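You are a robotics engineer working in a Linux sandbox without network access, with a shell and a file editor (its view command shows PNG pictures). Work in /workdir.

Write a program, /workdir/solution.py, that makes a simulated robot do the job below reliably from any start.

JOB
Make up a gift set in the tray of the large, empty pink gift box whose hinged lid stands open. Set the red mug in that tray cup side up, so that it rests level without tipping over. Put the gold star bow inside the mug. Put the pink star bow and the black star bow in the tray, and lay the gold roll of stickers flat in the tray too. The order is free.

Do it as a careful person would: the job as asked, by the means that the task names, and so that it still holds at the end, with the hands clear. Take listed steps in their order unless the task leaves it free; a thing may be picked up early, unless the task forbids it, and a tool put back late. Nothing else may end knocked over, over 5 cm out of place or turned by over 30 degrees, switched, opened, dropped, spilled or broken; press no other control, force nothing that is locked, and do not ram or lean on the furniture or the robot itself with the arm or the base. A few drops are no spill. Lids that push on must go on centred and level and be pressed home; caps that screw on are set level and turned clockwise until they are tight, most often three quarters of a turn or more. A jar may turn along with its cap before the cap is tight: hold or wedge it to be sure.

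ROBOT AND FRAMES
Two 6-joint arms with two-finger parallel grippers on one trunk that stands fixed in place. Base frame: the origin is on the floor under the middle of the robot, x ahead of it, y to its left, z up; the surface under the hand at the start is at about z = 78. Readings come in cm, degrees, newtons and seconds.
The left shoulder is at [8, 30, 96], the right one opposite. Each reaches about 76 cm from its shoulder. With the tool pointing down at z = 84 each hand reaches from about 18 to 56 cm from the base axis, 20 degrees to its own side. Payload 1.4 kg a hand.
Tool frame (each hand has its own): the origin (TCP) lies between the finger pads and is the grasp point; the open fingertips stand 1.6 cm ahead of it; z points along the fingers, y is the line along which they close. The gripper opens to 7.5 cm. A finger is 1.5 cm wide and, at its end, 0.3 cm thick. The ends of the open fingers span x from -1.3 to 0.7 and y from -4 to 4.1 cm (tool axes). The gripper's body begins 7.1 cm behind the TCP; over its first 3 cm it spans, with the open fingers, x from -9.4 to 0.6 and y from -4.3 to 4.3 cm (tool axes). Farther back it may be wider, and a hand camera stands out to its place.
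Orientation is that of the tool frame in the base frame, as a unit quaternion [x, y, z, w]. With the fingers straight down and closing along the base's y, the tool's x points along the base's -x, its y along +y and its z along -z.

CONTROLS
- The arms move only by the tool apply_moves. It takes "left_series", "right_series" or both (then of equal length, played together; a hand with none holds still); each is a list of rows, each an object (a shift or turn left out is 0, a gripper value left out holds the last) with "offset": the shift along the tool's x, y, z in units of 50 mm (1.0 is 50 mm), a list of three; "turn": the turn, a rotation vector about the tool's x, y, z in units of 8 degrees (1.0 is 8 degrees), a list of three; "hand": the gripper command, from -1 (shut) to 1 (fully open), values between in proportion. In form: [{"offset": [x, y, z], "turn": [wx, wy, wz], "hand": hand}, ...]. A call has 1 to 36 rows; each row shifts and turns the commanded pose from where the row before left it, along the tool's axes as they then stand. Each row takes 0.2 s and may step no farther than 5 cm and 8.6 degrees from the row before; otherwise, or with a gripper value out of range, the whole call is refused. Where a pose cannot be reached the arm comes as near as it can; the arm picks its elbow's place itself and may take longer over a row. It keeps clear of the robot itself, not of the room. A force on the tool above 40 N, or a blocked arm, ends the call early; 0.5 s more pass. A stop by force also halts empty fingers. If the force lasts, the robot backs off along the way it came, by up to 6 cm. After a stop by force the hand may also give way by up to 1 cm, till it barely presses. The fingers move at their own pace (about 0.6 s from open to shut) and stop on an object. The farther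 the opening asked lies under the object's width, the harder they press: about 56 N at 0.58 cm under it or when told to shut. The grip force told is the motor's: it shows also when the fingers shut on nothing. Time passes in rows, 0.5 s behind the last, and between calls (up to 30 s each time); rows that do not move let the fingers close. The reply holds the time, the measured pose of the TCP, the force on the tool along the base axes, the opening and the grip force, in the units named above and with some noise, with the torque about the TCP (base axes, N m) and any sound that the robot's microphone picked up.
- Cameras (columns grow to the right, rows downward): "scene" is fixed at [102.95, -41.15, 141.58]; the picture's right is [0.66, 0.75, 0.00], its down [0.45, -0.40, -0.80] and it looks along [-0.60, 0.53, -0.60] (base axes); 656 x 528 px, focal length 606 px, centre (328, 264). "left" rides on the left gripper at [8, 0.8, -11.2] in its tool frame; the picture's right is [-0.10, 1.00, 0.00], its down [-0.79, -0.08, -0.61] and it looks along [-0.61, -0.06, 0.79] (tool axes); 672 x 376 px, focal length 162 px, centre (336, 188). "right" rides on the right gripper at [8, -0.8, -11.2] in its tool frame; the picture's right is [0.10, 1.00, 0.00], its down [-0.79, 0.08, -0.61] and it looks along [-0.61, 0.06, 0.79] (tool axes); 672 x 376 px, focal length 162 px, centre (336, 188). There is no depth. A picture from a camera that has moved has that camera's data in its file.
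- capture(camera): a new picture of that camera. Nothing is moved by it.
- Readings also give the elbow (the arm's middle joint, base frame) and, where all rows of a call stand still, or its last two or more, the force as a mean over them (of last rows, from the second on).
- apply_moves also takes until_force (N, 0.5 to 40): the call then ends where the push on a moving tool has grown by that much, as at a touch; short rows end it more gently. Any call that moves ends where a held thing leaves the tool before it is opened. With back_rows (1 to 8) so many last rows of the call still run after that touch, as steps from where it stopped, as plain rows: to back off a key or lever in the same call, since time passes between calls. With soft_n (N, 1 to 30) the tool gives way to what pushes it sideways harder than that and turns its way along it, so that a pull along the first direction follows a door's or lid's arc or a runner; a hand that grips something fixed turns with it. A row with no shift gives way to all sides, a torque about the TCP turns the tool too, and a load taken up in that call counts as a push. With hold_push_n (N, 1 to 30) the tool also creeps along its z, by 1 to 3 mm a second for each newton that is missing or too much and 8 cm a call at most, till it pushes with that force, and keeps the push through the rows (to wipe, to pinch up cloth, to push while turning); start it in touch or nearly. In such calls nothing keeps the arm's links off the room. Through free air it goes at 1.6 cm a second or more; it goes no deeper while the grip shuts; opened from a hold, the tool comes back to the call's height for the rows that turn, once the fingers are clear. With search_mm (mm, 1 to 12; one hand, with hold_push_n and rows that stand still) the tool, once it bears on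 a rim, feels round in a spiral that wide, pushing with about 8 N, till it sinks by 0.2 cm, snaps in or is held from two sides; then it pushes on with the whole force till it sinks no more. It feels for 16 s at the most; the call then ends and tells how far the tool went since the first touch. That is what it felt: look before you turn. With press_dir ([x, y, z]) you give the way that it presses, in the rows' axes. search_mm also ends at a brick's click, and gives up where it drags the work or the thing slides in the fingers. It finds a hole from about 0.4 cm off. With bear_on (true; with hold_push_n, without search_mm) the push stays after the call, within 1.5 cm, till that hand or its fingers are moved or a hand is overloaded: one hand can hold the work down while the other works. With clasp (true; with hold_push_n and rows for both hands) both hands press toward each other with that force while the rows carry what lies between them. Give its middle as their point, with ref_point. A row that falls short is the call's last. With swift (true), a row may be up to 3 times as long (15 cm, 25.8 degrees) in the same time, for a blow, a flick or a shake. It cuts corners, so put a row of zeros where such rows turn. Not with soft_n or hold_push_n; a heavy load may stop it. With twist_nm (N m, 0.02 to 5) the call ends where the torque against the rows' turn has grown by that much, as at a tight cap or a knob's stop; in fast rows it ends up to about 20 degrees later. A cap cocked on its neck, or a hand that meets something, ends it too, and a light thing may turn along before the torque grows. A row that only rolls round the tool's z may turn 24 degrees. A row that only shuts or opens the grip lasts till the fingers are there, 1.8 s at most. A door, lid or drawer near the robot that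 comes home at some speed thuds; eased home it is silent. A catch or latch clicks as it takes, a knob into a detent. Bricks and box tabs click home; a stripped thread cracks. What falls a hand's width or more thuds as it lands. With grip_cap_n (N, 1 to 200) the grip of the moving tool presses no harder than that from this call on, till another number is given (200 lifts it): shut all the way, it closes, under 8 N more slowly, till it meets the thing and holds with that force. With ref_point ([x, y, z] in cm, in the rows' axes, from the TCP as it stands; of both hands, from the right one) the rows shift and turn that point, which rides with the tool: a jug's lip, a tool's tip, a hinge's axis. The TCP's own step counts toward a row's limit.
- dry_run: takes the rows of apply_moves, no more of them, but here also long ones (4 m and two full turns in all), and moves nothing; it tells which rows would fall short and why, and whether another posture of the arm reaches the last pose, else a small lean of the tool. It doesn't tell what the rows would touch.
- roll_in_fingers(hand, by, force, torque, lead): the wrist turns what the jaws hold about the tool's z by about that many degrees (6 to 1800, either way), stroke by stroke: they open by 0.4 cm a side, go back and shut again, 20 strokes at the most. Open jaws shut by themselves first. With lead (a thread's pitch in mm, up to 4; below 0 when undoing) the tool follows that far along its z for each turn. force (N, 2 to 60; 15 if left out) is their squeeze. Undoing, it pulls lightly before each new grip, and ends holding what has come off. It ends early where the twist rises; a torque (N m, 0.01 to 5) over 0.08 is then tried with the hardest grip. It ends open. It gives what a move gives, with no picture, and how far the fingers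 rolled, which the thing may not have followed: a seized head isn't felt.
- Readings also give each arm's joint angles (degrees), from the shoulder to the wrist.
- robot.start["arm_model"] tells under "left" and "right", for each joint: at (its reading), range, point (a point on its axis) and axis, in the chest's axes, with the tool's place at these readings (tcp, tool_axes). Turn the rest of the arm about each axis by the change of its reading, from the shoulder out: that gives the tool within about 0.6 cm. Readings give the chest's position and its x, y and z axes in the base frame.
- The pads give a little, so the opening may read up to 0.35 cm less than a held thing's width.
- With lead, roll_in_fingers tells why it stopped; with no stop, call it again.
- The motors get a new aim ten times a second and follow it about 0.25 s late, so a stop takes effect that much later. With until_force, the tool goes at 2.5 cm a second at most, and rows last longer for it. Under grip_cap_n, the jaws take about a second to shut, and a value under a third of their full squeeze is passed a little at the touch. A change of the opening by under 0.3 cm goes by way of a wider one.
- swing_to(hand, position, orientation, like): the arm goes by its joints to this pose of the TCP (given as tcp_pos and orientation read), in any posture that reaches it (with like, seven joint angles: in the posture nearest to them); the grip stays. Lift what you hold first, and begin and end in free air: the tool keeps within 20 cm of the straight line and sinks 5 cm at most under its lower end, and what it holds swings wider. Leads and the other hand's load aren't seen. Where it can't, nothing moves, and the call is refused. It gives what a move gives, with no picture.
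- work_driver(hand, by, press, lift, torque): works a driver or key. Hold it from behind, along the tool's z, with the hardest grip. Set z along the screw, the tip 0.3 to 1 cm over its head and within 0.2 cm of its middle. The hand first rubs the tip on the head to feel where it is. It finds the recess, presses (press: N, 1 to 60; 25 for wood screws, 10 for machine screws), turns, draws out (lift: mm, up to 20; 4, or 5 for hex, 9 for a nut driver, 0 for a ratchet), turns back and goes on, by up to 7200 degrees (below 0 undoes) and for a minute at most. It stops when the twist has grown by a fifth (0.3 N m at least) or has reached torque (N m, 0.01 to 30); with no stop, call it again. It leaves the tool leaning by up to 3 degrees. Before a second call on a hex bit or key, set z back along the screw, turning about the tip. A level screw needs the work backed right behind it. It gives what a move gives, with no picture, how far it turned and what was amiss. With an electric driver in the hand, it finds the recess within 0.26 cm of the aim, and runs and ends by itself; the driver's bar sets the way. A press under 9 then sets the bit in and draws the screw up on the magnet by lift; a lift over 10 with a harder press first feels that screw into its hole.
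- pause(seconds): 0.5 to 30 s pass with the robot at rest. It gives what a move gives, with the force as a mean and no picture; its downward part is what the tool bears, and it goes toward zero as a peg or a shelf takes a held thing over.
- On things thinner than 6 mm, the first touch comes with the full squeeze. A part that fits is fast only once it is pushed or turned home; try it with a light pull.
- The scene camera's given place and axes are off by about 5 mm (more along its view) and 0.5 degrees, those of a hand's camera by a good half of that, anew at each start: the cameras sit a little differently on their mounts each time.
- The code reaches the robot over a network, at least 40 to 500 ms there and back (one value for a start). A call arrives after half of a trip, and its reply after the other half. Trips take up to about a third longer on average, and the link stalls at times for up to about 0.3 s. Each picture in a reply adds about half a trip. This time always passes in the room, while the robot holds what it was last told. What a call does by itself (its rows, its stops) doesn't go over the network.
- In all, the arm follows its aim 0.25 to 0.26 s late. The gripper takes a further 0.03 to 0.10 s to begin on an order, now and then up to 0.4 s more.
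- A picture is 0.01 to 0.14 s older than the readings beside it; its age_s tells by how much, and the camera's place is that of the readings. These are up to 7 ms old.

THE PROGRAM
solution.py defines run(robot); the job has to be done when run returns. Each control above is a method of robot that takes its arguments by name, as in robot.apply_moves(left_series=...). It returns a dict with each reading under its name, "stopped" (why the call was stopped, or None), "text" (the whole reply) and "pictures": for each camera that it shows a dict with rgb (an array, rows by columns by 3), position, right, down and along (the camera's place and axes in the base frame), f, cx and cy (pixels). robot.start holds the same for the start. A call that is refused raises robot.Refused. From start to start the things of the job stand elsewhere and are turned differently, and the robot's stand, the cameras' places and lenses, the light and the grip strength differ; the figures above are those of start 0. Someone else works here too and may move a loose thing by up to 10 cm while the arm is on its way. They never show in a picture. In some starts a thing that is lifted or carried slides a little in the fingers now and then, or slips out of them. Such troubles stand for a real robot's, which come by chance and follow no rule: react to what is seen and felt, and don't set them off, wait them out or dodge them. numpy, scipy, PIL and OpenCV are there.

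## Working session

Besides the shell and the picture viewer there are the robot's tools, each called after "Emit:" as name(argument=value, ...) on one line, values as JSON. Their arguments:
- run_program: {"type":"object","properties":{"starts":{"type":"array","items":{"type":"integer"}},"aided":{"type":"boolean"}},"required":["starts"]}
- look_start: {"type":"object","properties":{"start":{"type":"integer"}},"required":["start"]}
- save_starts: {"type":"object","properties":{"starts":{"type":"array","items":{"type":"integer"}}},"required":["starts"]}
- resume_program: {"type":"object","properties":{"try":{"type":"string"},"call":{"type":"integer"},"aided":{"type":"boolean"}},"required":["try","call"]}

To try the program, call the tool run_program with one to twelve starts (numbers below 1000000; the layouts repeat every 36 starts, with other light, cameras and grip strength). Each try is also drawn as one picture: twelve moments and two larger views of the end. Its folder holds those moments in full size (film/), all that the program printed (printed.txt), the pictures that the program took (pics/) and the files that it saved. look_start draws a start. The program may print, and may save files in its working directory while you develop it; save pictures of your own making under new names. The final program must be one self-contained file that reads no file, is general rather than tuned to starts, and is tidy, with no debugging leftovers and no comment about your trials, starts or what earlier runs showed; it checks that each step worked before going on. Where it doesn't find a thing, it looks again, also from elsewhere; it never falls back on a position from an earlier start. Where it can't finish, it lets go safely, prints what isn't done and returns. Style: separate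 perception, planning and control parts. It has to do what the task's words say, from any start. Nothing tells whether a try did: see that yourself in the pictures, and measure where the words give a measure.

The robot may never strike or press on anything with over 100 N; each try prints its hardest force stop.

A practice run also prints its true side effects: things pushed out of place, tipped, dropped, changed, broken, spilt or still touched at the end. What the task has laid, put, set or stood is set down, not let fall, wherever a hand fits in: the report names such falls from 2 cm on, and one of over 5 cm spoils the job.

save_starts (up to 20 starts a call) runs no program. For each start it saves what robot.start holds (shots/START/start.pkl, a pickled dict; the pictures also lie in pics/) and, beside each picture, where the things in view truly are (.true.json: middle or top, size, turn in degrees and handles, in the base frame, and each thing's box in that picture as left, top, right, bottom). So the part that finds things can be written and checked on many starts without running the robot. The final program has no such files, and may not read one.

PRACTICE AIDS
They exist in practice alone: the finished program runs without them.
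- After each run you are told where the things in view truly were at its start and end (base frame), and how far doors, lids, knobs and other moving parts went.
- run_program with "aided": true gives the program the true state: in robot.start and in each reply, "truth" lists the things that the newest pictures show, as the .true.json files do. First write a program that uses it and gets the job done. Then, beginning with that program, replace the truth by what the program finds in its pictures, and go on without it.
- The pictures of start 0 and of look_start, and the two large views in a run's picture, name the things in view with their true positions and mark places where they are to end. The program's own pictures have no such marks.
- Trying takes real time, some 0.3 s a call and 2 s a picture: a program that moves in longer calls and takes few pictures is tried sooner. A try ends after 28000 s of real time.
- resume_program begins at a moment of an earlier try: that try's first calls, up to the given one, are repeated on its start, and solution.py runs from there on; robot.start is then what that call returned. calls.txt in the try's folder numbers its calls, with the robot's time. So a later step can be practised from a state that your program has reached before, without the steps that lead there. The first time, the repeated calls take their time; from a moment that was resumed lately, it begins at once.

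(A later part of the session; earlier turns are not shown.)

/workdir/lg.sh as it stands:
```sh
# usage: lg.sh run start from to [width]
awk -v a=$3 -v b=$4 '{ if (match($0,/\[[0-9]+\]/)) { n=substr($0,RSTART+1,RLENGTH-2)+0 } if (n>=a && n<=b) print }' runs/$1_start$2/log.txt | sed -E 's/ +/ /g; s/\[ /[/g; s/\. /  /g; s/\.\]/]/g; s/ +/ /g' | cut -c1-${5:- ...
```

```bash
cd /workdir && ./lg.sh 028 186 96 118 250 | sed -E 's/red mu.*(black [^]]*\]).*/\1/; s/truth.*(star[^s]*<tool[^>]*>).*/truth \1/' | cut -c1-140; echo; ./lg.sh 028 186 171 186 250 | sed -E 's/red mu.*(black [^]]*\]).*/\1/; s/truth.*(star[^s]*<tool[^>]*>).*/truth \1/' | cut -c1-140;  echo; ./lg.sh 028 142 110 124 250 | sed -E 's/red mu.*(black [^]]*\]).*/\1/; s/truth.*(star[^s]*<tool[^>]*>).*/truth \1/' | cut -c1-140
```

```text
LOOK [96] scene None | black [23.5 25.1]
 truth mug[58.3 19.5 82.7] star[59.1 19.6 79.6] star[64.6 -22.8 79.2] star[23.3 25.4 79 ] seal[63.8 -13.4 79.8]
PICK black star bow right [112 45 0] rim 0 -> tray [73 -22.94 78.3 ] cost 3.4
 [97] t165.6 r rows 1 at [60.88 -23.1 90.33] [7 29 -0] lag [-0.1 -0.07 -1.09] [-0.1 0.5 1.3 -1 0.2 0.1] F [1 0 -2] w 7.51 g 0.1 
 [98] t170.6 r rows 20 at [24.09 24.46 91.97] [112 45 -1] lag [0.36 -0.08 0.47] [-0.2 -0.7 0.3 -0.2 -0.5 -0.2] F [-3 -4 -0] w 7.51 g 0.0 
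LOOK [100] right False twist [-3.5 -0.3 -0.7] shift [0.23 0.79 0.53] | black [24.1 23.4]
 truth mug[58.3 19.5 82.7] star[59.1 19.6 79.6] star[64.6 -22.8 79.2] star[23.3 25.4 79 ] seal[63.8 -13.4 79.8]
 [101] t173.3 r rows 1 at [24.09 22.69 90.26] [111 44 1] lag [-0.3 -0.15 -1.24] [0.4 1.2 0.1 0.3 -0.6 -0.2] F [4 9 0] w 7.51 g 0.1 
 [102] t174.7 r rows 3 at [24.32 23.09 84.75] [113 45 -1] lag [-0.07 0.25 0.72] [0.4 -0.6 -0.6 0.6 -0.7 -0.2] F [-0 1 3] w 7.51 g 0.1 
LOOK [103] right False twist [-3.5 -0.3 -0.7] shift [0.23 0.79 0.53] | black [24.6 22.3]
 truth star[23.3 25.4 79 ]<tool [2.2 0.2 5.9]>
 [104] t176.6 r rows 2 at [24.67 21.66 83.37] [110 44 2] lag [-0.19 0.05 -0.09] [0.3 0.2 -0.2 0.2 -0.2 -0.2] F [2 4 0] w 7.51 g 0.1 
 [105] t177.5 r rows 1 at [24.8 21.59 83.42] [110 44 2] lag [-0.28 -0.1 -0.42] [0.3 0.4 -0.1 0.4 -0.3 -0.2] F [-2 -3 -1] w 7.51 g 0.1 
 [106] t178.5 r rows 1 at [24.88 21.64 83.5 ] [110 44 1] lag [-0.29 -0.19 -0.69] [0.2 0.6 0.1 0.2 -0.2 -0.1] F [-2 -1 -2] w 7.51 g 0.1 
 [107] t179.5 r rows 1 at [24.92 21.64 83.56] [110 44 1] lag [-0.26 -0.28 -0.92] [0.2 0.9 0 0.4 -0.2 -0 ] F [-1 0 -2] w 7.51 g 0.0 
 settled 4 err [-0.03 0.09 0.36] rot 1.9
LOOK [108] right False twist [-3.5 -0.3 -0.7] shift [0.23 0.79 0.53] | black [24.7 22 ]
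 truth star[23.3 25.4 79 ]<tool [0.1 0.2 6.1]>
 [109] t181.2 r rows 1 at [24.83 21.78 84.04] [111 44 1] lag [-0.24 0.03 -0.7 ] [0.3 1 -0.5 0.2 -0.2 -0.2] F [6 11 -2] w 7.51 g 0.1 
 [110] t182.2 r rows 1 at [24.85 21.33 83.87] [110 44 1] lag [-0.32 -0.1 -0.75] [0.3 0.8 0 0.1 -0.2 0 ] F [2 6 -1] w 7.51 g 0.0 
 settled 2 err [0.07 0.1 0.01] rot 1.9
 [111] t183.2 r rows 1 at [25.05 21.57 83.76] [111 44 1] lag [-0.12 0.08 0.14] [0.2 0 -0.4 0.5 -0.1 -0 ] F [-4 -4 2] w 7.51 g 0.1 
 [112] t184.2 r rows 1 at [25.09 21.6 83.38] [111 45 -0] lag [0.01 0.2 0.77] [0.1 -0.7 -0.3 0.5 -0.2 -0 ] F [-1 -2 2] w 7.51 g 0.1 
 [113] t185.3 r rows 1 at [24.87 21.42 82.32] [111 45 0] lag [-0.1 0.12 0.72] [0.2 -0.9 0.2 0.2 -0.1 -0.1] F [-2 -6 2] w 7.51 g 0.0 
 [114] t186.2 r rows 1 at [24.98 21.46 81.38] [111 45 -0] lag [0.01 0.16 0.78] [0.1 -1 0.3 -0.1 -0.1 -0.2] F [2 2 1] w 7.51 g 0.0 
 [115] t187.2 r rows 1 at [24.99 21.45 81.05] [111 45 0] lag [0.02 0.15 0.74] [0.1 -0.8 -0.1 0.4 -0.2 -0.1] F [1 1 2] w 7.51 g 0.1 
 lowered 5 err [-0.07 -0.02 0.03] rot 1.4
 [116] t191.6 r rows 1 at [24.96 21.44 80.89] [111 45 0] lag [-0.01 0.14 0.58] [0.1 -0.6 -0.1 0.3 -0.2 -0.2] F [-2 -3 2] w 0.01 g 11.0 
 [117] t192.6 r rows 1 at [24.96 21.44 80.89] [111 45 0] lag [-0.01 0.14 0.58] [0.1 -0.6 -0.1 0.3 -0.2 -0.2] F [-2 -2 1] w 0.01 g 10.5 
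PRINT Setback: the fingers did not get the black star bow
RECOVER [] set()
 [118] t193.8 r rows 1 at [24.94 21.44 80.89] [111 45 0] lag [-0.03 0.14 0.58] [0.1 -0.6 -0.1 0.3 -0.1 -0.1] F [0 -1 1] w 1.99 g 0.1 

 [171] t286.2 l rows 13 at [31.42 55.33 97 ] [45 20 1] lag [-0.04 -0.13 -0 ] [-0.3 -0.4 0.4 -0.2 0.5 0.1] F [-3 -4 -3] w 6.03 g 0.1 
PICK black star bow right [66 40 0] rim 0 -> tray [73 -22.94 78.3 ] cost 2.2
 [173] t288.2 r rows 1 at [31.47 -55.5 97.14] [-45 20 -0] lag [0.01 -0.05 0.14] [0 -0.3 0.2 -0.3 -0.2 0 ] F [-1 2 -1] w 7.47 g 0.0 
 [174] t293.9 r rows 24 at [26.99 17.12 91.65] [66 40 -0] lag [-0.07 -0.31 0.15] [-0.1 -0.5 0.4 0.5 -0 0.1] F [-2 -7 -1] w 7.47 g 0.1 
LOOK [176] right False twist [-3.5 -0.3 -0.7] shift [0.23 0.79 0.53] | black [26.6 15.5]
 truth mug[58.3 19.5 82.7] star[64.6 -22.8 79.2] star[26.6 17.1 78.9] seal[63.8 -13.4 79.8]
 [177] t297.0 r rows 2 at [26.19 14.93 91.15] [66 39 -0] lag [-0.16 0.04 -0.35] [0.2 0.6 -0.4 0.4 -0.1 -0.1] F [3 8 1] w 7.47 g 0.1 
 [178] t298.5 r rows 4 at [26.23 15.08 84.03] [66 40 -0] lag [-0.12 0.19 0.63] [0.3 -0.7 -0.2 0.4 -0.4 -0.3] F [-0 -3 2] w 7.47 g 0.1 
LOOK [179] right False twist [-3.5 -0.3 -0.7] shift [0.23 0.79 0.53] | black [26.5 15 ]
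 truth star[26.6 17.1 78.9]<tool [1.7 0.7 5.1]>
 [180] t300.2 r rows 1 at [26.23 14.51 83.27] [66 40 -0] lag [-0.03 0.12 0.53] [0.1 -0.7 0 0.1 -0.2 -0.2] F [-1 2 1] w 7.47 g 0.0 
 settled 1 err [0.05 -0.03 -0.28] rot 0.6
 [181] t301.1 r rows 1 at [26.25 14.54 82.28] [66 40 -0] lag [-0.01 0.15 0.54] [0.1 -0.7 -0 0.2 -0.2 -0.2] F [-2 -1 3] w 7.47 g 0.0 
 [182] t302.2 r rows 1 at [26.28 14.58 81.33] [66 40 -0] lag [0.02 0.19 0.59] [0.1 -0.7 -0.2 0.3 -0.2 -0.2] F [-1 -0 3] w 7.47 g 0.0 
 [183] t303.3 r rows 1 at [26.21 14.48 80.32] [66 40 -0] lag [-0.05 0.16 0.58] [0.2 -0.8 0.1 0.1 -0.2 -0.2] F [-0 1 3] w 7.47 g 0.1 
 [184] t304.3 r rows 1 at [26.23 14.54 80.25] [66 40 -0] lag [-0.03 0.22 0.65] [0.2 -0.8 -0.1 0.3 -0.2 -0.2] F [-0 0 2] w 7.47 g 0.0 
 lowered 4 err [0.05 -0.06 -0.06] rot 0.6
 [185] t306.8 r rows 1 at [26.27 14.5 80.07] [66 39 0] lag [0.01 0.18 0.47] [0.1 -0.5 -0.2 0.3 -0 -0.2] F [0 2 2] w 3.26 g 0.0 stopped in ro
PRINT Setback: the right arm was stopped: stopped in row 1 (right hand): the held thing left the tool; the commanded pose is now the measure
RECOVER [] set()
 [186] t308.1 r rows 1 at [26.18 14.55 80.06] [66 39 0] lag [-0.09 0.05 -0.01] [0.1 0 -0 -0 -0.1 -0.1] F [-1 0 -1] w 5.26 g 0.0 

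LOOK [110] scene None | black [28.8 16.7]
 truth mug[65.2 5.3 82.7] star[64.2 -11.1 79.2] seal[63 -20.2 79.8]
PICK black star bow right [84 30 0] rim 0 -> tray [62.2 -29.28 78.3 ] cost 0.6
 [111] t159.7 r rows 1 at [63.51 -10.78 90.58] [-1 49 -1] lag [0.04 0.06 -0.9 ] [0.1 1.8 -1.8 1.2 -0.1 0 ] F [-1 -1 -1] w 7.48 g 0.2 
 [112] t163.4 r rows 15 at [28.87 16.12 91.77] [83 30 -0] lag [0.12 0.03 0.27] [-0.1 -0.3 0 -0.2 -0.3 -0.5] F [-6 -10 -3] w 7.48 g 0.1 
LOOK [114] right False twist [-5.3 0.5 0.2] shift [-0.74 -0.51 1.05] | black [29 17.7]
 truth mug[65.2 5.3 82.7] star[64.2 -11.1 79.2] star[28.7 19.5 78.9] seal[63 -20.2 79.8]
 [115] t165.5 r rows 1 at [29.06 16.94 91.91] [84 30 -0] lag [0.12 -0.21 0.41] [-0.2 -1.1 1.1 -0.5 -0 -0.2] F [-4 -8 -2] w 7.48 g 0.1 
 [116] t166.7 r rows 3 at [29.1 17.15 85.54] [84 31 -0] lag [0.16 0 1.1 ] [-0.1 -1.3 0 0.4 -0.1 -0.2] F [2 3 2] w 7.48 g 0.1 
LOOK [117] right False twist [-5.3 0.5 0.2] shift [-0.74 -0.51 1.05] | black [28.9 17.3]
 truth star[28.7 19.5 78.9]<tool [1.4 0.5 6.9]>
 [118] t168.0 r rows 1 at [29.02 16.9 84.7 ] [84 30 -0] lag [0.15 0.07 1.01] [-0.1 -1.2 0 0.3 -0.2 -0.1] F [0 0 2] w 7.48 g 0.1 
 [119] t168.8 r rows 1 at [28.88 16.83 84.37] [83 29 0] lag [0.15 0.12 0.85] [-0 -0.8 -0.3 0.4 -0.2 -0.2] F [-5 -10 0] w 7.48 g 0.1 
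 settled 2 err [-0.01 -0.06 0.1 ] rot 0.7
 [120] t169.7 r rows 1 at [28.92 16.86 83.43] [84 29 0] lag [0.19 0.15 0.91] [-0.1 -0.5 -1 1 -0.1 -0.1] F [-2 -2 2] w 7.48 g 0.0 
 [121] t170.5 r rows 1 at [28.88 16.71 82.41] [83 29 0] lag [0.15 0.05 0.89] [-0.1 -1 -0 0.4 -0.1 -0.2] F [0 1 2] w 7.48 g 0.1 
 [122] t171.3 r rows 1 at [28.92 16.65 81.53] [83 29 0] lag [0.19 -0.01 0.75] [-0.2 -1.1 0.4 0 -0.1 -0.1] F [-0 0 2] w 7.48 g 0.1 
 lowered 3 err [-0.05 0.12 0.14] rot 0.8
 [123] t175.2 r rows 1 at [28.83 16.56 81.06] [84 29 0] lag [0.1 -0.1 0.28] [-0.2 -0.8 1 -0.6 0.1 0 ] F [-2 -3 1] w 0.0 g 18.5 
 [124] t176.0 r rows 1 at [28.83 16.56 81.06] [84 29 0] lag [0.1 -0.1 0.28] [-0.2 -0.8 1 -0.6 0.1 0 ] F [-1 -4 -1] w 0.0 g 18.5 
PRINT Setback: the fingers did not get the black star bow
RECOVER [] set()
```

```bash
cd /workdir && wc -l src/*.py && cat build.sh && cat src/p0_head.py src/p1_geom.py
```

```text
    88 src/dev.py
    46 src/p0_head.py
   230 src/p1_geom.py
   326 src/p2a_perception.py
   236 src/p2b_things.py
   241 src/p2c_world.py
   491 src/p3_planning.py
   172 src/p4_control.py
   310 src/p5_job.py
  2140 total
#!/bin/bash
# build.sh [final|extra.py]
cd /workdir; cat src/p*.py > solution.py
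if [ "$1" != final ]; then cat src/dev.py >> solution.py; [ -n "$1" ] && cat "$1" >> solution.py; fi
python -m pyflakes solution.py 2>/dev/null; python -c "import ast;ast.parse(open('solution.py').read())"; wc -l solution.py
"""Make up a gift set: mug, sticker roll and two bows into the tray, the gold bow into the mug.

Parts: geometry, perception, planning, control, and the job that ties them together.
Lengths are in cm and angles in degrees, in the base frame unless said otherwise.
"""
from copy import copy
from dataclasses import dataclass, field, replace

import cv2
import numpy as np
from scipy.ndimage import gaussian_filter1d
from scipy.spatial import ConvexHull
from scipy.spatial.transform import Rotation

TABLE_Z = 78.0
UP = np.array([0.0, 0.0, 1.0])
SIDES = ("left", "right")

# The gift box, in its own frame: x from the front wall to the hinge, y across, z up from the table.
BOX_HALF = np.array([12.58, 17.27])
BOX_FOOT, BOX_HEIGHT = 0.15, 7.0
BOX_WALL = 0.27
TRAY_FLOOR, TRAY_LINING = 0.3, 0.5
LID_LEAN, LID_LENGTH, LID_FLAP, LID_OVERHANG = 35.2, 25.4, 3.8, 0.1


@dataclass(frozen=True)
class Kind:
    """A round thing of the job."""
    radius: float
    height: float


BOX, MUG, ROLL = "pink gift box", "red mug", "gold roll of stickers"
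GOLD_BOW, PINK_BOW, BLACK_BOW = "gold star bow", "pink star bow", "black star bow"
BOWS = (GOLD_BOW, PINK_BOW, BLACK_BOW)
KINDS = {
    MUG: Kind(3.9, 9.5),
    ROLL: Kind(3.2, 3.0),
    GOLD_BOW: Kind(2.55, 1.9),
    BLACK_BOW: Kind(2.55, 1.9),
    PINK_BOW: Kind(2.55, 1.9),
}
MUG_WALL = 0.4
# Middle line of the mug's handle: distance from the mug's axis, height over its foot.
HANDLE = np.array([[4.5, 7.9], [5.6, 7.8], [6.6, 7.1], [7.2, 5.8], [7.0, 4.5], [6.3, 3.4], [5.3, 2.7], [4.4, 2.4]])


# ======================================================================================
# Geometry
# ======================================================================================

def turn(axis, degrees):
    """Rotation matrices about base axis 0, 1 or 2, for any array of angles."""
    angle = np.radians(np.asarray(degrees, float))
    i, j = (axis + 1) % 3, (axis + 2) % 3
    matrix = np.zeros(angle.shape + (3, 3))
    matrix[..., axis, axis] = 1.0
    matrix[..., i, i] = matrix[..., j, j] = np.cos(angle)
    matrix[..., j, i] = np.sin(angle)
    matrix[..., i, j] = -np.sin(angle)
    return matrix


def from_vector(degrees):
    return Rotation.from_rotvec(degrees, degrees=True).as_matrix()


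def to_vector(matrix):
    return Rotation.from_matrix(matrix).as_rotvec(degrees=True)


def wrap(degrees):
    return (np.asarray(degrees) + 180.0) % 360.0 - 180.0


def bearing(vector):
    vector = np.asarray(vector)
    return np.degrees(np.arctan2(vector[..., 1], vector[..., 0]))


def heading(degrees):
    """Level unit vectors."""
    angle = np.radians(np.asarray(degrees, float))
    return np.stack([np.cos(angle), np.sin(angle), np.zeros_like(angle)], -1)


def length(vectors):
    return np.linalg.norm(vectors, axis=-1)


def apart(first, second):
    """Distance as seen from above."""
    return length(first[..., :2] - second[..., :2])


def unit(vectors):
    return vectors / np.maximum(length(vectors), 1e-9)[..., None]


def ramp(values, low, high):
    return np.clip((values - low) / (high - low), 0.0, 1.0)


def grid(*axes):
    """All combinations of the given values, one to a row."""
    return np.stack([part.ravel() for part in np.meshgrid(*axes, indexing="ij")], -1).astype(float)


def at_height(xy, z):
    xy = np.asarray(xy, float)[..., :2]
    return np.concatenate([xy, np.broadcast_to(np.asarray(z, float)[..., None], xy.shape[:-1] + (1,))], -1)


@dataclass
class Pose:
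    """A place and the axes that go with it; both may be arrays of several."""
    p: np.ndarray
    R: np.ndarray

    def __getitem__(self, index):
        return Pose(self.p[index], self.R[index])

    def __matmul__(self, other):
        """A pose given in this frame, in the base frame."""
        return Pose(self.p + (self.R @ other.p[..., None])[..., 0], self.R @ other.R)

    def inverse(self):
        return Pose(-self.p @ self.R, self.R.T)

    def shifted(self, shift):
        p = self.p + shift
        return Pose(p, np.broadcast_to(self.R, p.shape + (3,)))

    def outward(self, points):
        """Points given in this frame, in the base frame."""
        points = np.asarray(points, float)
        if points.ndim == 1:
            return self.p + self.R @ points
        return self.p[..., None, :] + points @ np.swapaxes(self.R, -1, -2)

    def inward(self, points):
        """Points given in the base frame, in this (single) frame."""
        return (points - self.p) @ self.R


def box_slabs():
    """The box's walls, lid and flap in its own frame, each as (frame, half sizes)."""
    (depth, width), thin = BOX_HALF, BOX_WALL / 2
    middle, high = (BOX_HEIGHT + BOX_FOOT) / 2, (BOX_HEIGHT - BOX_FOOT) / 2
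    slabs = []
    for sign in (1, -1):
        slabs.append((Pose(np.array([sign * (depth - thin), 0, middle]), np.eye(3)), (thin, width, high)))
        slabs.append((Pose(np.array([0, sign * (width - thin), middle]), np.eye(3)), (depth, thin, high)))
    hinge, width = Pose(np.array([depth + thin, 0, BOX_HEIGHT]), turn(1, LID_LEAN)), width + LID_OVERHANG
    slabs.append((Pose(hinge.outward([0, 0, LID_LENGTH / 2]), hinge.R), (thin, width, LID_LENGTH / 2)))
    slabs.append((Pose(hinge.outward([-LID_FLAP / 2, 0, LID_LENGTH]), hinge.R), (LID_FLAP / 2, width, thin)))
    return [(frame, np.array(half)) for frame, half in slabs]


BOX_SLABS = box_slabs()

# The arms. Joint vectors are (swing, shoulder, elbow, wrist pitch, wrist lean, roll).
SWING_AXIS = {"left": np.array([6.0, 30.0, 0.0]), "right": np.array([6.0, -30.0, 0.0])}
SHOULDER_OUT, SHOULDER_Z = 2.0, 96.0
UPPER_ARM, FOREARM, WRIST_LINK = 26.4, 25.21, 7.38
ELBOW_STRAIGHT = 13.77
LEAST_SPARE = 0.45   # of the arm's length: when it is stretched further, friction reads as a great force
WRIST_IN_TOOL = np.array([-4.4, 0.0, -16.65])
JOINT_LOW = np.array([-140.0, -88.0, 0.0, -88.0, -88.0, -118.0])
JOINT_HIGH = np.array([140.0, 118.0, 175.0, 88.0, 88.0, 118.0])
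FINGERS_DOWN = np.diag([-1.0, 1.0, -1.0])
FULL_OPENING = 7.5


def tool_axes(yaw, tilt, bank=0.0):
    """Fingers down, tipped toward the bearing `yaw` by `tilt`; with no bank they close along a level line."""
    return turn(2, yaw) @ turn(1, -np.asarray(tilt, float)) @ turn(0, bank) @ FINGERS_DOWN


def tool_angles(axes):
    """The yaw, tilt and bank of `tool_axes`."""
    return Rotation.from_matrix(axes @ FINGERS_DOWN).as_euler("ZYX", degrees=True) * [1, -1, 1]


def inverse_kinematics(side, pose):
    """Joint angles for tool poses, and the length of arm to spare (below zero: out of reach)."""
    wrist = pose.outward(WRIST_IN_TOOL) - SWING_AXIS[side]
    swing = bearing(wrist)
    m = turn(2, -swing) @ pose.R @ FINGERS_DOWN
    pitch = np.pi + np.arctan2(m[..., 0, 2], m[..., 2, 2])
    lean = -np.arcsin(np.clip(m[..., 1, 2], -1, 1))
    roll = np.arctan2(m[..., 1, 0], m[..., 1, 1])
    out = length(wrist[..., :2]) - SHOULDER_OUT - WRIST_LINK * np.sin(pitch)
    up = wrist[..., 2] - SHOULDER_Z - WRIST_LINK * np.cos(pitch)
    span = np.hypot(out, up)
    bend = np.arccos(np.clip((span ** 2 - UPPER_ARM ** 2 - FOREARM ** 2) / (2 * UPPER_ARM * FOREARM), -1, 1))
    shoulder = np.arctan2(out, up) - np.arctan2(FOREARM * np.sin(bend), UPPER_ARM + FOREARM * np.cos(bend))
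    elbow = bend + np.radians(ELBOW_STRAIGHT)
    angles = [np.radians(swing), shoulder, elbow, pitch - shoulder - elbow, lean, roll]
    return np.degrees(np.stack(angles, -1)), UPPER_ARM + FOREARM - span


def arm_points(side, joints):
    """Shoulder, elbow, wrist pitch joint and wrist middle."""
    ahead = heading(joints[..., 0])
    points = [SWING_AXIS[side] + SHOULDER_OUT * ahead + SHOULDER_Z * UP]
    slants = np.cumsum(joints[..., 1:4], -1) - [0.0, ELBOW_STRAIGHT, 0.0]
    for k, link in enumerate((UPPER_ARM, FOREARM, WRIST_LINK)):
        slant = np.radians(slants[..., k, None])
        points.append(points[-1] + link * (np.sin(slant) * ahead + np.cos(slant) * UP))
    return np.stack(points, -2)


def wrist_axes(joints):
    pitch = joints[..., 1:4].sum(-1) - 180.0
    return turn(2, joints[..., 0]) @ turn(1, pitch) @ turn(0, joints[..., 4]) @ turn(2, joints[..., 5]) @ FINGERS_DOWN


# A finger's cross-sections in the tool frame: z, the least and the greatest x, thickness.
FINGER = np.array([[1.6, -0.9, 0.6, 0.3], [-0.5, -3.0, 0.7, 0.7], [-2.3, -4.6, 0.7, 1.3],
                   [-4.1, -6.6, 0.7, 1.95], [-5.3, -10.0, 0.7, 2.3], [-6.8, -10.0, 0.7, 2.3]])
GRIPPER_BODY = np.array([[-10.4, -5.0, -9.0], [0.8, 5.0, -6.2]])
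CAMERA_IN_TOOL = np.array([8.6, 0.0, -11.9])
GRIP_POINT = np.array([-0.3, 0.0, 0.6])


def finger_corners(opening, sign):
    """The four corners of each cross-section of one finger, in the tool frame."""
    return np.array([[[x, sign * (opening / 2 + y), z] for x in (low, high) for y in (0, thick)]
                     for z, low, high, thick in FINGER])


def chain(first, last, radius, spacing):
    """Spheres (x, y, z, radius) along a line."""
    count = int(np.ceil(length(np.subtract(last, first)) / spacing)) + 1
    return np.column_stack([np.linspace(first, last, count), np.full(count, radius)])


def gripper_spheres(opening):
    """Spheres that stand for the fingers, the gripper's body, the wrist and the hand camera."""
    spheres = []
    for z in (1.3, 0.4, -0.6, -1.8, -3.2, -4.7, -6.2):
        low, high, thick = (np.interp(-z, -FINGER[:, 0], FINGER[:, k]) for k in (1, 2, 3))
        radius = max(0.3, thick / 2)
        for sign in (1, -1):
            y = sign * (opening / 2 + thick - radius)
            spheres.append(chain((high - radius, y, z), (low + radius, y, z), radius, 4.5))
    spheres += [chain((x, -3.0, -8.0), (x, 3.0, -8.0), 1.6, 3.0) for x in (-0.8, -8.8)]
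    spheres.append([[-4.4, 0, -12, 3.6], [-4.4, 0, -17, 3.6], [-10, 0, -17.5, 5.0]])
    spheres.append(chain((0, 0, -11.8), CAMERA_IN_TOOL - (2, 0, 0), 0.9, 1.7))
    spheres += [[[*(CAMERA_IN_TOOL + (0, y, 0)), 1.6]] for y in (-0.8, 0.8)]
    return np.vstack(spheres)


# The robot's own beam, and its shoulders and mast as posts (place, radius, top).
BEAM = (Pose(np.array([5.6, 0.0, 83.0]), np.eye(3)), np.array([10.8, 43.0, 3.3]))
POSTS = [(SWING_AXIS["left"], 5.5, 104.0), (SWING_AXIS["right"], 5.5, 104.0), (np.zeros(3), 5.0, 170.0)]


def slab_distance(points, frame, half):
    return length(np.maximum(np.abs(frame.inward(points)) - half, 0.0))


def post_distance(points, foot, radius, top):
    beside = np.maximum(apart(points, foot) - radius, 0.0)
    return np.hypot(beside, np.maximum(points[..., 2] - top, 0.0))


def slab_depth(origin, rays, frame, half):
    """How many ray lengths away each ray meets a slab (infinite if it does not)."""
    start, way = frame.inward(origin), rays @ frame.R
    way = np.where(np.abs(way) < 1e-9, 1e-9, way)
    low, high = (-half - start) / way, (half - start) / way
    enter, leave = np.minimum(low, high).max(-1), np.maximum(low, high).min(-1)
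    return np.where((enter < leave) & (enter > 0), enter, np.inf)
```

```bash
cd /workdir && cat src/p5_job.py
```

```text
# ======================================================================================
# The job
# ======================================================================================

MOST_STEPS = 36
MOST_SEARCHES = 4
MOST_MISSES = 3
DEEP_PINCH = 0.53   # the opening from which the pads lie well along the curve of the mug's wall
PARKING_SWINGS = (45.0, 80.0)
BEARING_LOOKS = ((0.0, 0.0), (-20.0, 35.0), (20.0, -35.0))   # swing from the box's bearing, yaw
LOOKOUTS = [(swing, radius) for radius in (30.0, 46.0) for swing in (-15.0, -55.0, 25.0)]


class Job:
    def __init__(self, robot):
        self.robot = robot
        self.world = World()
        self.arms = {side: Arm(robot, side) for side in SIDES}
        self.grip = None
        self.searches = 0

    def run(self):
        pictures = self.robot.start["pictures"]
        self.look_from_afar(pictures["scene"])
        for side, arm in self.arms.items():
            self.look(arm, pictures[side])
        for _ in range(MOST_STEPS):
            try:
                if not self.step():
                    break
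            except Setback as setback:
                print("Setback:", setback)
                self.recover()
        for arm in self.arms.values():
            self.attempt(self.park, arm)
        undone = self.world.undone()
        print("Not done: " + ", ".join(undone) if undone else "The gift set is made up.")

    def step(self):
        """Does the next thing that is due; tells whether there is any use in going on."""
        world = self.world
        if not world.undone():
            self.inspect()
            return bool(world.undone())
        if world.missing() and self.searches == 0:
            self.search()
        move = None
        if world.box is not None:
            for arm in self.arms.values():
                self.find_bearings(arm)
            move = plan_move(world, [arm.calibration for arm in self.arms.values()])
        if move is None:
            self.search()
            return self.searches <= MOST_SEARCHES
        arm = self.arms[move.side]
        self.make_way(arm)
        self.pick(arm, move)
        self.set_down(arm, move.goal, move.wish)
        self.look_from_afar()
        if move.goal == MUG:
            self.look_into_mug()
        return True

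    @staticmethod
    def attempt(action, *arguments):
        """Tells whether an action that the job can do without went through."""
        try:
            action(*arguments)
        except Setback as setback:
            print("Setback:", setback)
            return False
        return True

    # ---- Looking ---------------------------------------------------------------------

    def look_from_afar(self, picture=None):
        view = View(picture or self.robot.capture(camera="scene")["pictures"]["scene"])
        for side, arm in self.arms.items():
            view.block_arm(side, arm.pose, arm.opening)
        self.world.locate_box(view)
        if self.world.box is not None:
            self.world.observe(view, from_hand=False)

    def look(self, arm, picture=None):
        """Looks with a hand's camera; tells whether the box was seen where it is known to be.

        A hand that could not be calibrated on the box is only trusted about what lies right before it.
        """
        world, view = self.world, arm.view(picture)
        if self.grip is not None:
            self.grip.pose = held_pose(view, self.grip.name, arm.pose, self.grip.pose)
        if world.box is None:
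            world.locate_box(view)
        sure = world.box is not None and calibrate(view, world.box, arm.calibration, arm.read)
        if arm.calibration.known:
            world.observe(view, from_hand=True)
        elif world.box is not None and arm.bearing_looks == len(BEARING_LOOKS):
            view.height_doubt, view.reach = 1.5, 21.0
            world.observe(view, from_hand=True)
        return sure

    def find_bearings(self, arm):
        """Shows the box and the open fingers to the hand's camera until both have been fitted."""
        toward = np.clip(bearing(self.world.box.p - SWING_AXIS[arm.side]), -35.0, 35.0)
        for swing, yaw in BEARING_LOOKS[arm.bearing_looks:]:
            if arm.calibration.known and arm.mount_fitted:
                return
            arm.bearing_looks += 1
            self.visit(arm, raised_pose(arm.side, toward + swing, 42.0, yaw, 35.0))

    def visit(self, arm, pose):
        """Looks from a pose, if the hand can get there."""
        self.make_way(arm)
        if pose is not None and self.attempt(self.travel, arm, pose):
            self.look(arm)

    def clear_view(self, swing):
        for arm in self.arms.values():
            self.attempt(self.park, arm, swing)
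        self.look_from_afar()

    def search(self):
        """Looks for what is missing: from afar with the arms drawn aside, then all over with the hands."""
        self.searches += 1
        for swing in PARKING_SWINGS:
            self.clear_view(swing)
            if not self.world.missing():
                return
        if GOLD_BOW in self.world.missing():
            self.look_into_mug()
        for side, arm in self.arms.items():
            for swing, radius in LOOKOUTS:
                if self.world.missing():
                    self.visit(arm, raised_pose(side, outward(side, swing), radius, 0.0, radius - 30.0))

    def look_at(self, point, most_slant):
        """Looks down on a point with the hand that gets the better view of it."""
        views = [plan_viewpoint(self.world, arm.calibration, point, most_slant) for arm in self.arms.values()]
        best = int(np.argmin([cost for cost, _ in views]))
        if np.isfinite(views[best][0]):
            self.visit(self.arms[SIDES[best]], views[best][1])

    def look_into_mug(self):
        if MUG in self.world.things and not self.world.bow_seen_in_mug:
            self.look_at(self.world.things[MUG].p + 2.0 * UP, 25.0)

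    def inspect(self):
        """Checks that all is where it belongs, with the hands clear."""
        world = self.world
        self.look_into_mug()
        self.clear_view(PARKING_SWINGS[0])
        for name in list(world.unseen):
            if name in world.unseen and name in world.things:
                self.look_at(world.things[name].p, 50.0)

    # ---- Moving ----------------------------------------------------------------------

    def travel(self, arm, goal):
        spheres = gripper_spheres(arm.opening)
        if self.grip is not None:
            spheres = np.vstack([spheres, self.grip.spheres()])
        paths = plan_journey(self.world, arm.calibration, arm.pose, goal, spheres)
        if not paths:
            raise Setback(f"no free way for the {arm.side} hand")
        for path in paths:
            arm.follow(path, FREE_PACE if self.grip is None else LADEN_PACE)

    def park(self, arm, swing=PARKING_SWINGS[0]):
        goal = raised_pose(arm.side, outward(arm.side, swing), 36.0, 0.0, 20.0)
        if length(goal.p - arm.pose.p) > 5.0:
            self.travel(arm, goal)

    def make_way(self, arm):
        for other in self.arms.values():
            if other is not arm:
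                self.park(other)

    def pick(self, arm, move):
        world, name = self.world, move.name
        planned = world.things[name].p
        most_cost = 4.0 + grasp_cost(world, arm.calibration, name, grasp_pose(name, planned, move.axes, move.rim))

        def grasp():
            if name not in world.things or apart(world.things[name].p, planned) > SLACK:
                raise Setback(f"the {name} is not where it was")
            pose = grasp_pose(name, world.things[name].p, move.axes, move.rim)
            if not grasp_cost(world, arm.calibration, name, pose) < most_cost:
                raise Setback(f"the {name} needs another grasp")
            return pose

        world.expect_miss(name, move.axes)
        arm.open(HANDLING[name].approach)
        self.travel(arm, above(world, arm.side, name, grasp(), planned))
        self.look(arm)
        top = above(world, arm.side, name, grasp(), planned)
        arm.go(top, slack=1.0)
        arm.go(hover(name, grasp()))
        for _ in range(3):
            self.look(arm)
            off = apart(grasp().p, arm.pose.p)
            arm.settle(hover(name, grasp()))
            if off < 0.7:
                break
        self.close_on(arm, name, grasp())
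        self.grip, arm.bears_mug = first_grip(name, arm.side, arm.pose, world.take(name), move.rim), name == MUG
        arm.go(hover(name, Pose(arm.pose.p, move.axes)), FINE_PACE)
        arm.go(top)

    @staticmethod
    def close_on(arm, name, pose):
        """Lowers the fingers and shuts them. A pinch that only gets the edge of the mug's rim is made again, deeper."""
        for deeper in (0.0, 0.4, 0.8):
            if deeper:
                arm.open(HANDLING[name].approach)
            if arm.lower(pose.shifted(-deeper * UP)) > 0.8 + deeper:
                raise Setback(f"the fingers met something over the {name}")
            arm.shut(HANDLING[name].force)
            if name != MUG or arm.opening > DEEP_PINCH:
                break
        if not arm.holds(name):
            raise Setback(f"the fingers did not get the {name}")

    def check_grip(self, arm):
        if not arm.holds(self.grip.name):
            raise Setback(f"the {self.grip.name} slipped out")

    def set_down(self, arm, goal, wish):
        world, grip, name = self.world, self.grip, self.grip.name

        def landing():
            self.check_grip(arm)
            if goal == MUG and MUG not in world.things:
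                raise Setback(f"the {MUG} is not where it was")
            found = plan_landing(world, arm.calibration, grip, arm.pose, goal, wish)
            if found is None:
                raise Setback(f"no place for the {name}")
            return found

        def approach(spot, pose):
            self.travel(arm, above(world, arm.side, name, pose, spot))
            if not self.look(arm) and goal == TRAY:
                self.look_from_afar()
                self.look(arm)

        if name == MUG:
            self.look(arm)
        spot, first = landing()
        approach(spot, first)
        wish = wish or Pose(spot, first.R @ grip.pose.R)
        spot, pose = landing()
        if apart(pose.p, first.p) > 2.0 or length(to_vector(pose.R.T @ first.R)) > 12.0:
            approach(spot, pose)
        top = above(world, arm.side, name, pose, spot)
        arm.go(top, slack=0.7)
        if goal == MUG:
            arm.go(pose.shifted(2.0 * UP))
            self.look(arm)
            spot = landing()[0]
        pose = setting_pose(world, grip, spot, pose.R)
        arm.go(pose.shifted(2.0 * UP))
        arm.settle(pose.shifted(2.0 * UP), 0.15 if goal == MUG else 0.25)
        self.check_grip(arm)
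        if arm.lower(pose) > 1.5:
            raise Setback(f"the {name} met something on its way down")
        self.let_go(arm, goal)
        arm.go(top)
        self.look(arm)

    def let_go(self, arm, goal):
        if arm.bears_mug:
            arm.rest_mug()
        name, placed = self.grip.name, arm.pose @ self.grip.pose
        arm.open(HANDLING[name].release)
        self.grip = None
        self.world.put(name, placed, goal)
        arm.go(hover(name, arm.pose), FINE_PACE)

    def recover(self):
        """Gets both hands empty and clear of things, and sees how things stand."""
        for arm in self.arms.values():
            if self.grip is not None and self.grip.side == arm.side:
                self.attempt(self.unload, arm)
            elif arm.clenched:
                self.attempt(arm.open, min(arm.opening + 2.0, FULL_OPENING))
            self.attempt(self.rise, arm)
        self.world.drop_phantoms(MOST_MISSES)
        self.look_from_afar()

    def rise(self, arm):
        if arm.pose.p[2] < TRAVEL_Z - 1.0:
            arm.go(Pose(at_height(arm.pose.p, TRAVEL_Z), arm.pose.R))

    def unload(self, arm):
        """Sets what is held on bare table or, failing that, down where the hand is."""
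        self.attempt(self.rise, arm)
        if arm.holds(self.grip.name):
            self.attempt(self.set_down, arm, TABLE, None)
        if self.grip is not None and arm.holds(self.grip.name):
            foot = self.world.on_ground((arm.pose @ self.grip.pose).p)
            self.attempt(arm.lower, setting_pose(self.world, self.grip, foot, arm.pose.R))
            self.let_go(arm, TABLE)
        elif self.grip is not None:
            self.world.lose(self.grip.name, arm.pose.p)
            self.grip, arm.bears_mug, self.searches = None, False, 0


def run(robot):
    Job(robot).run()
```

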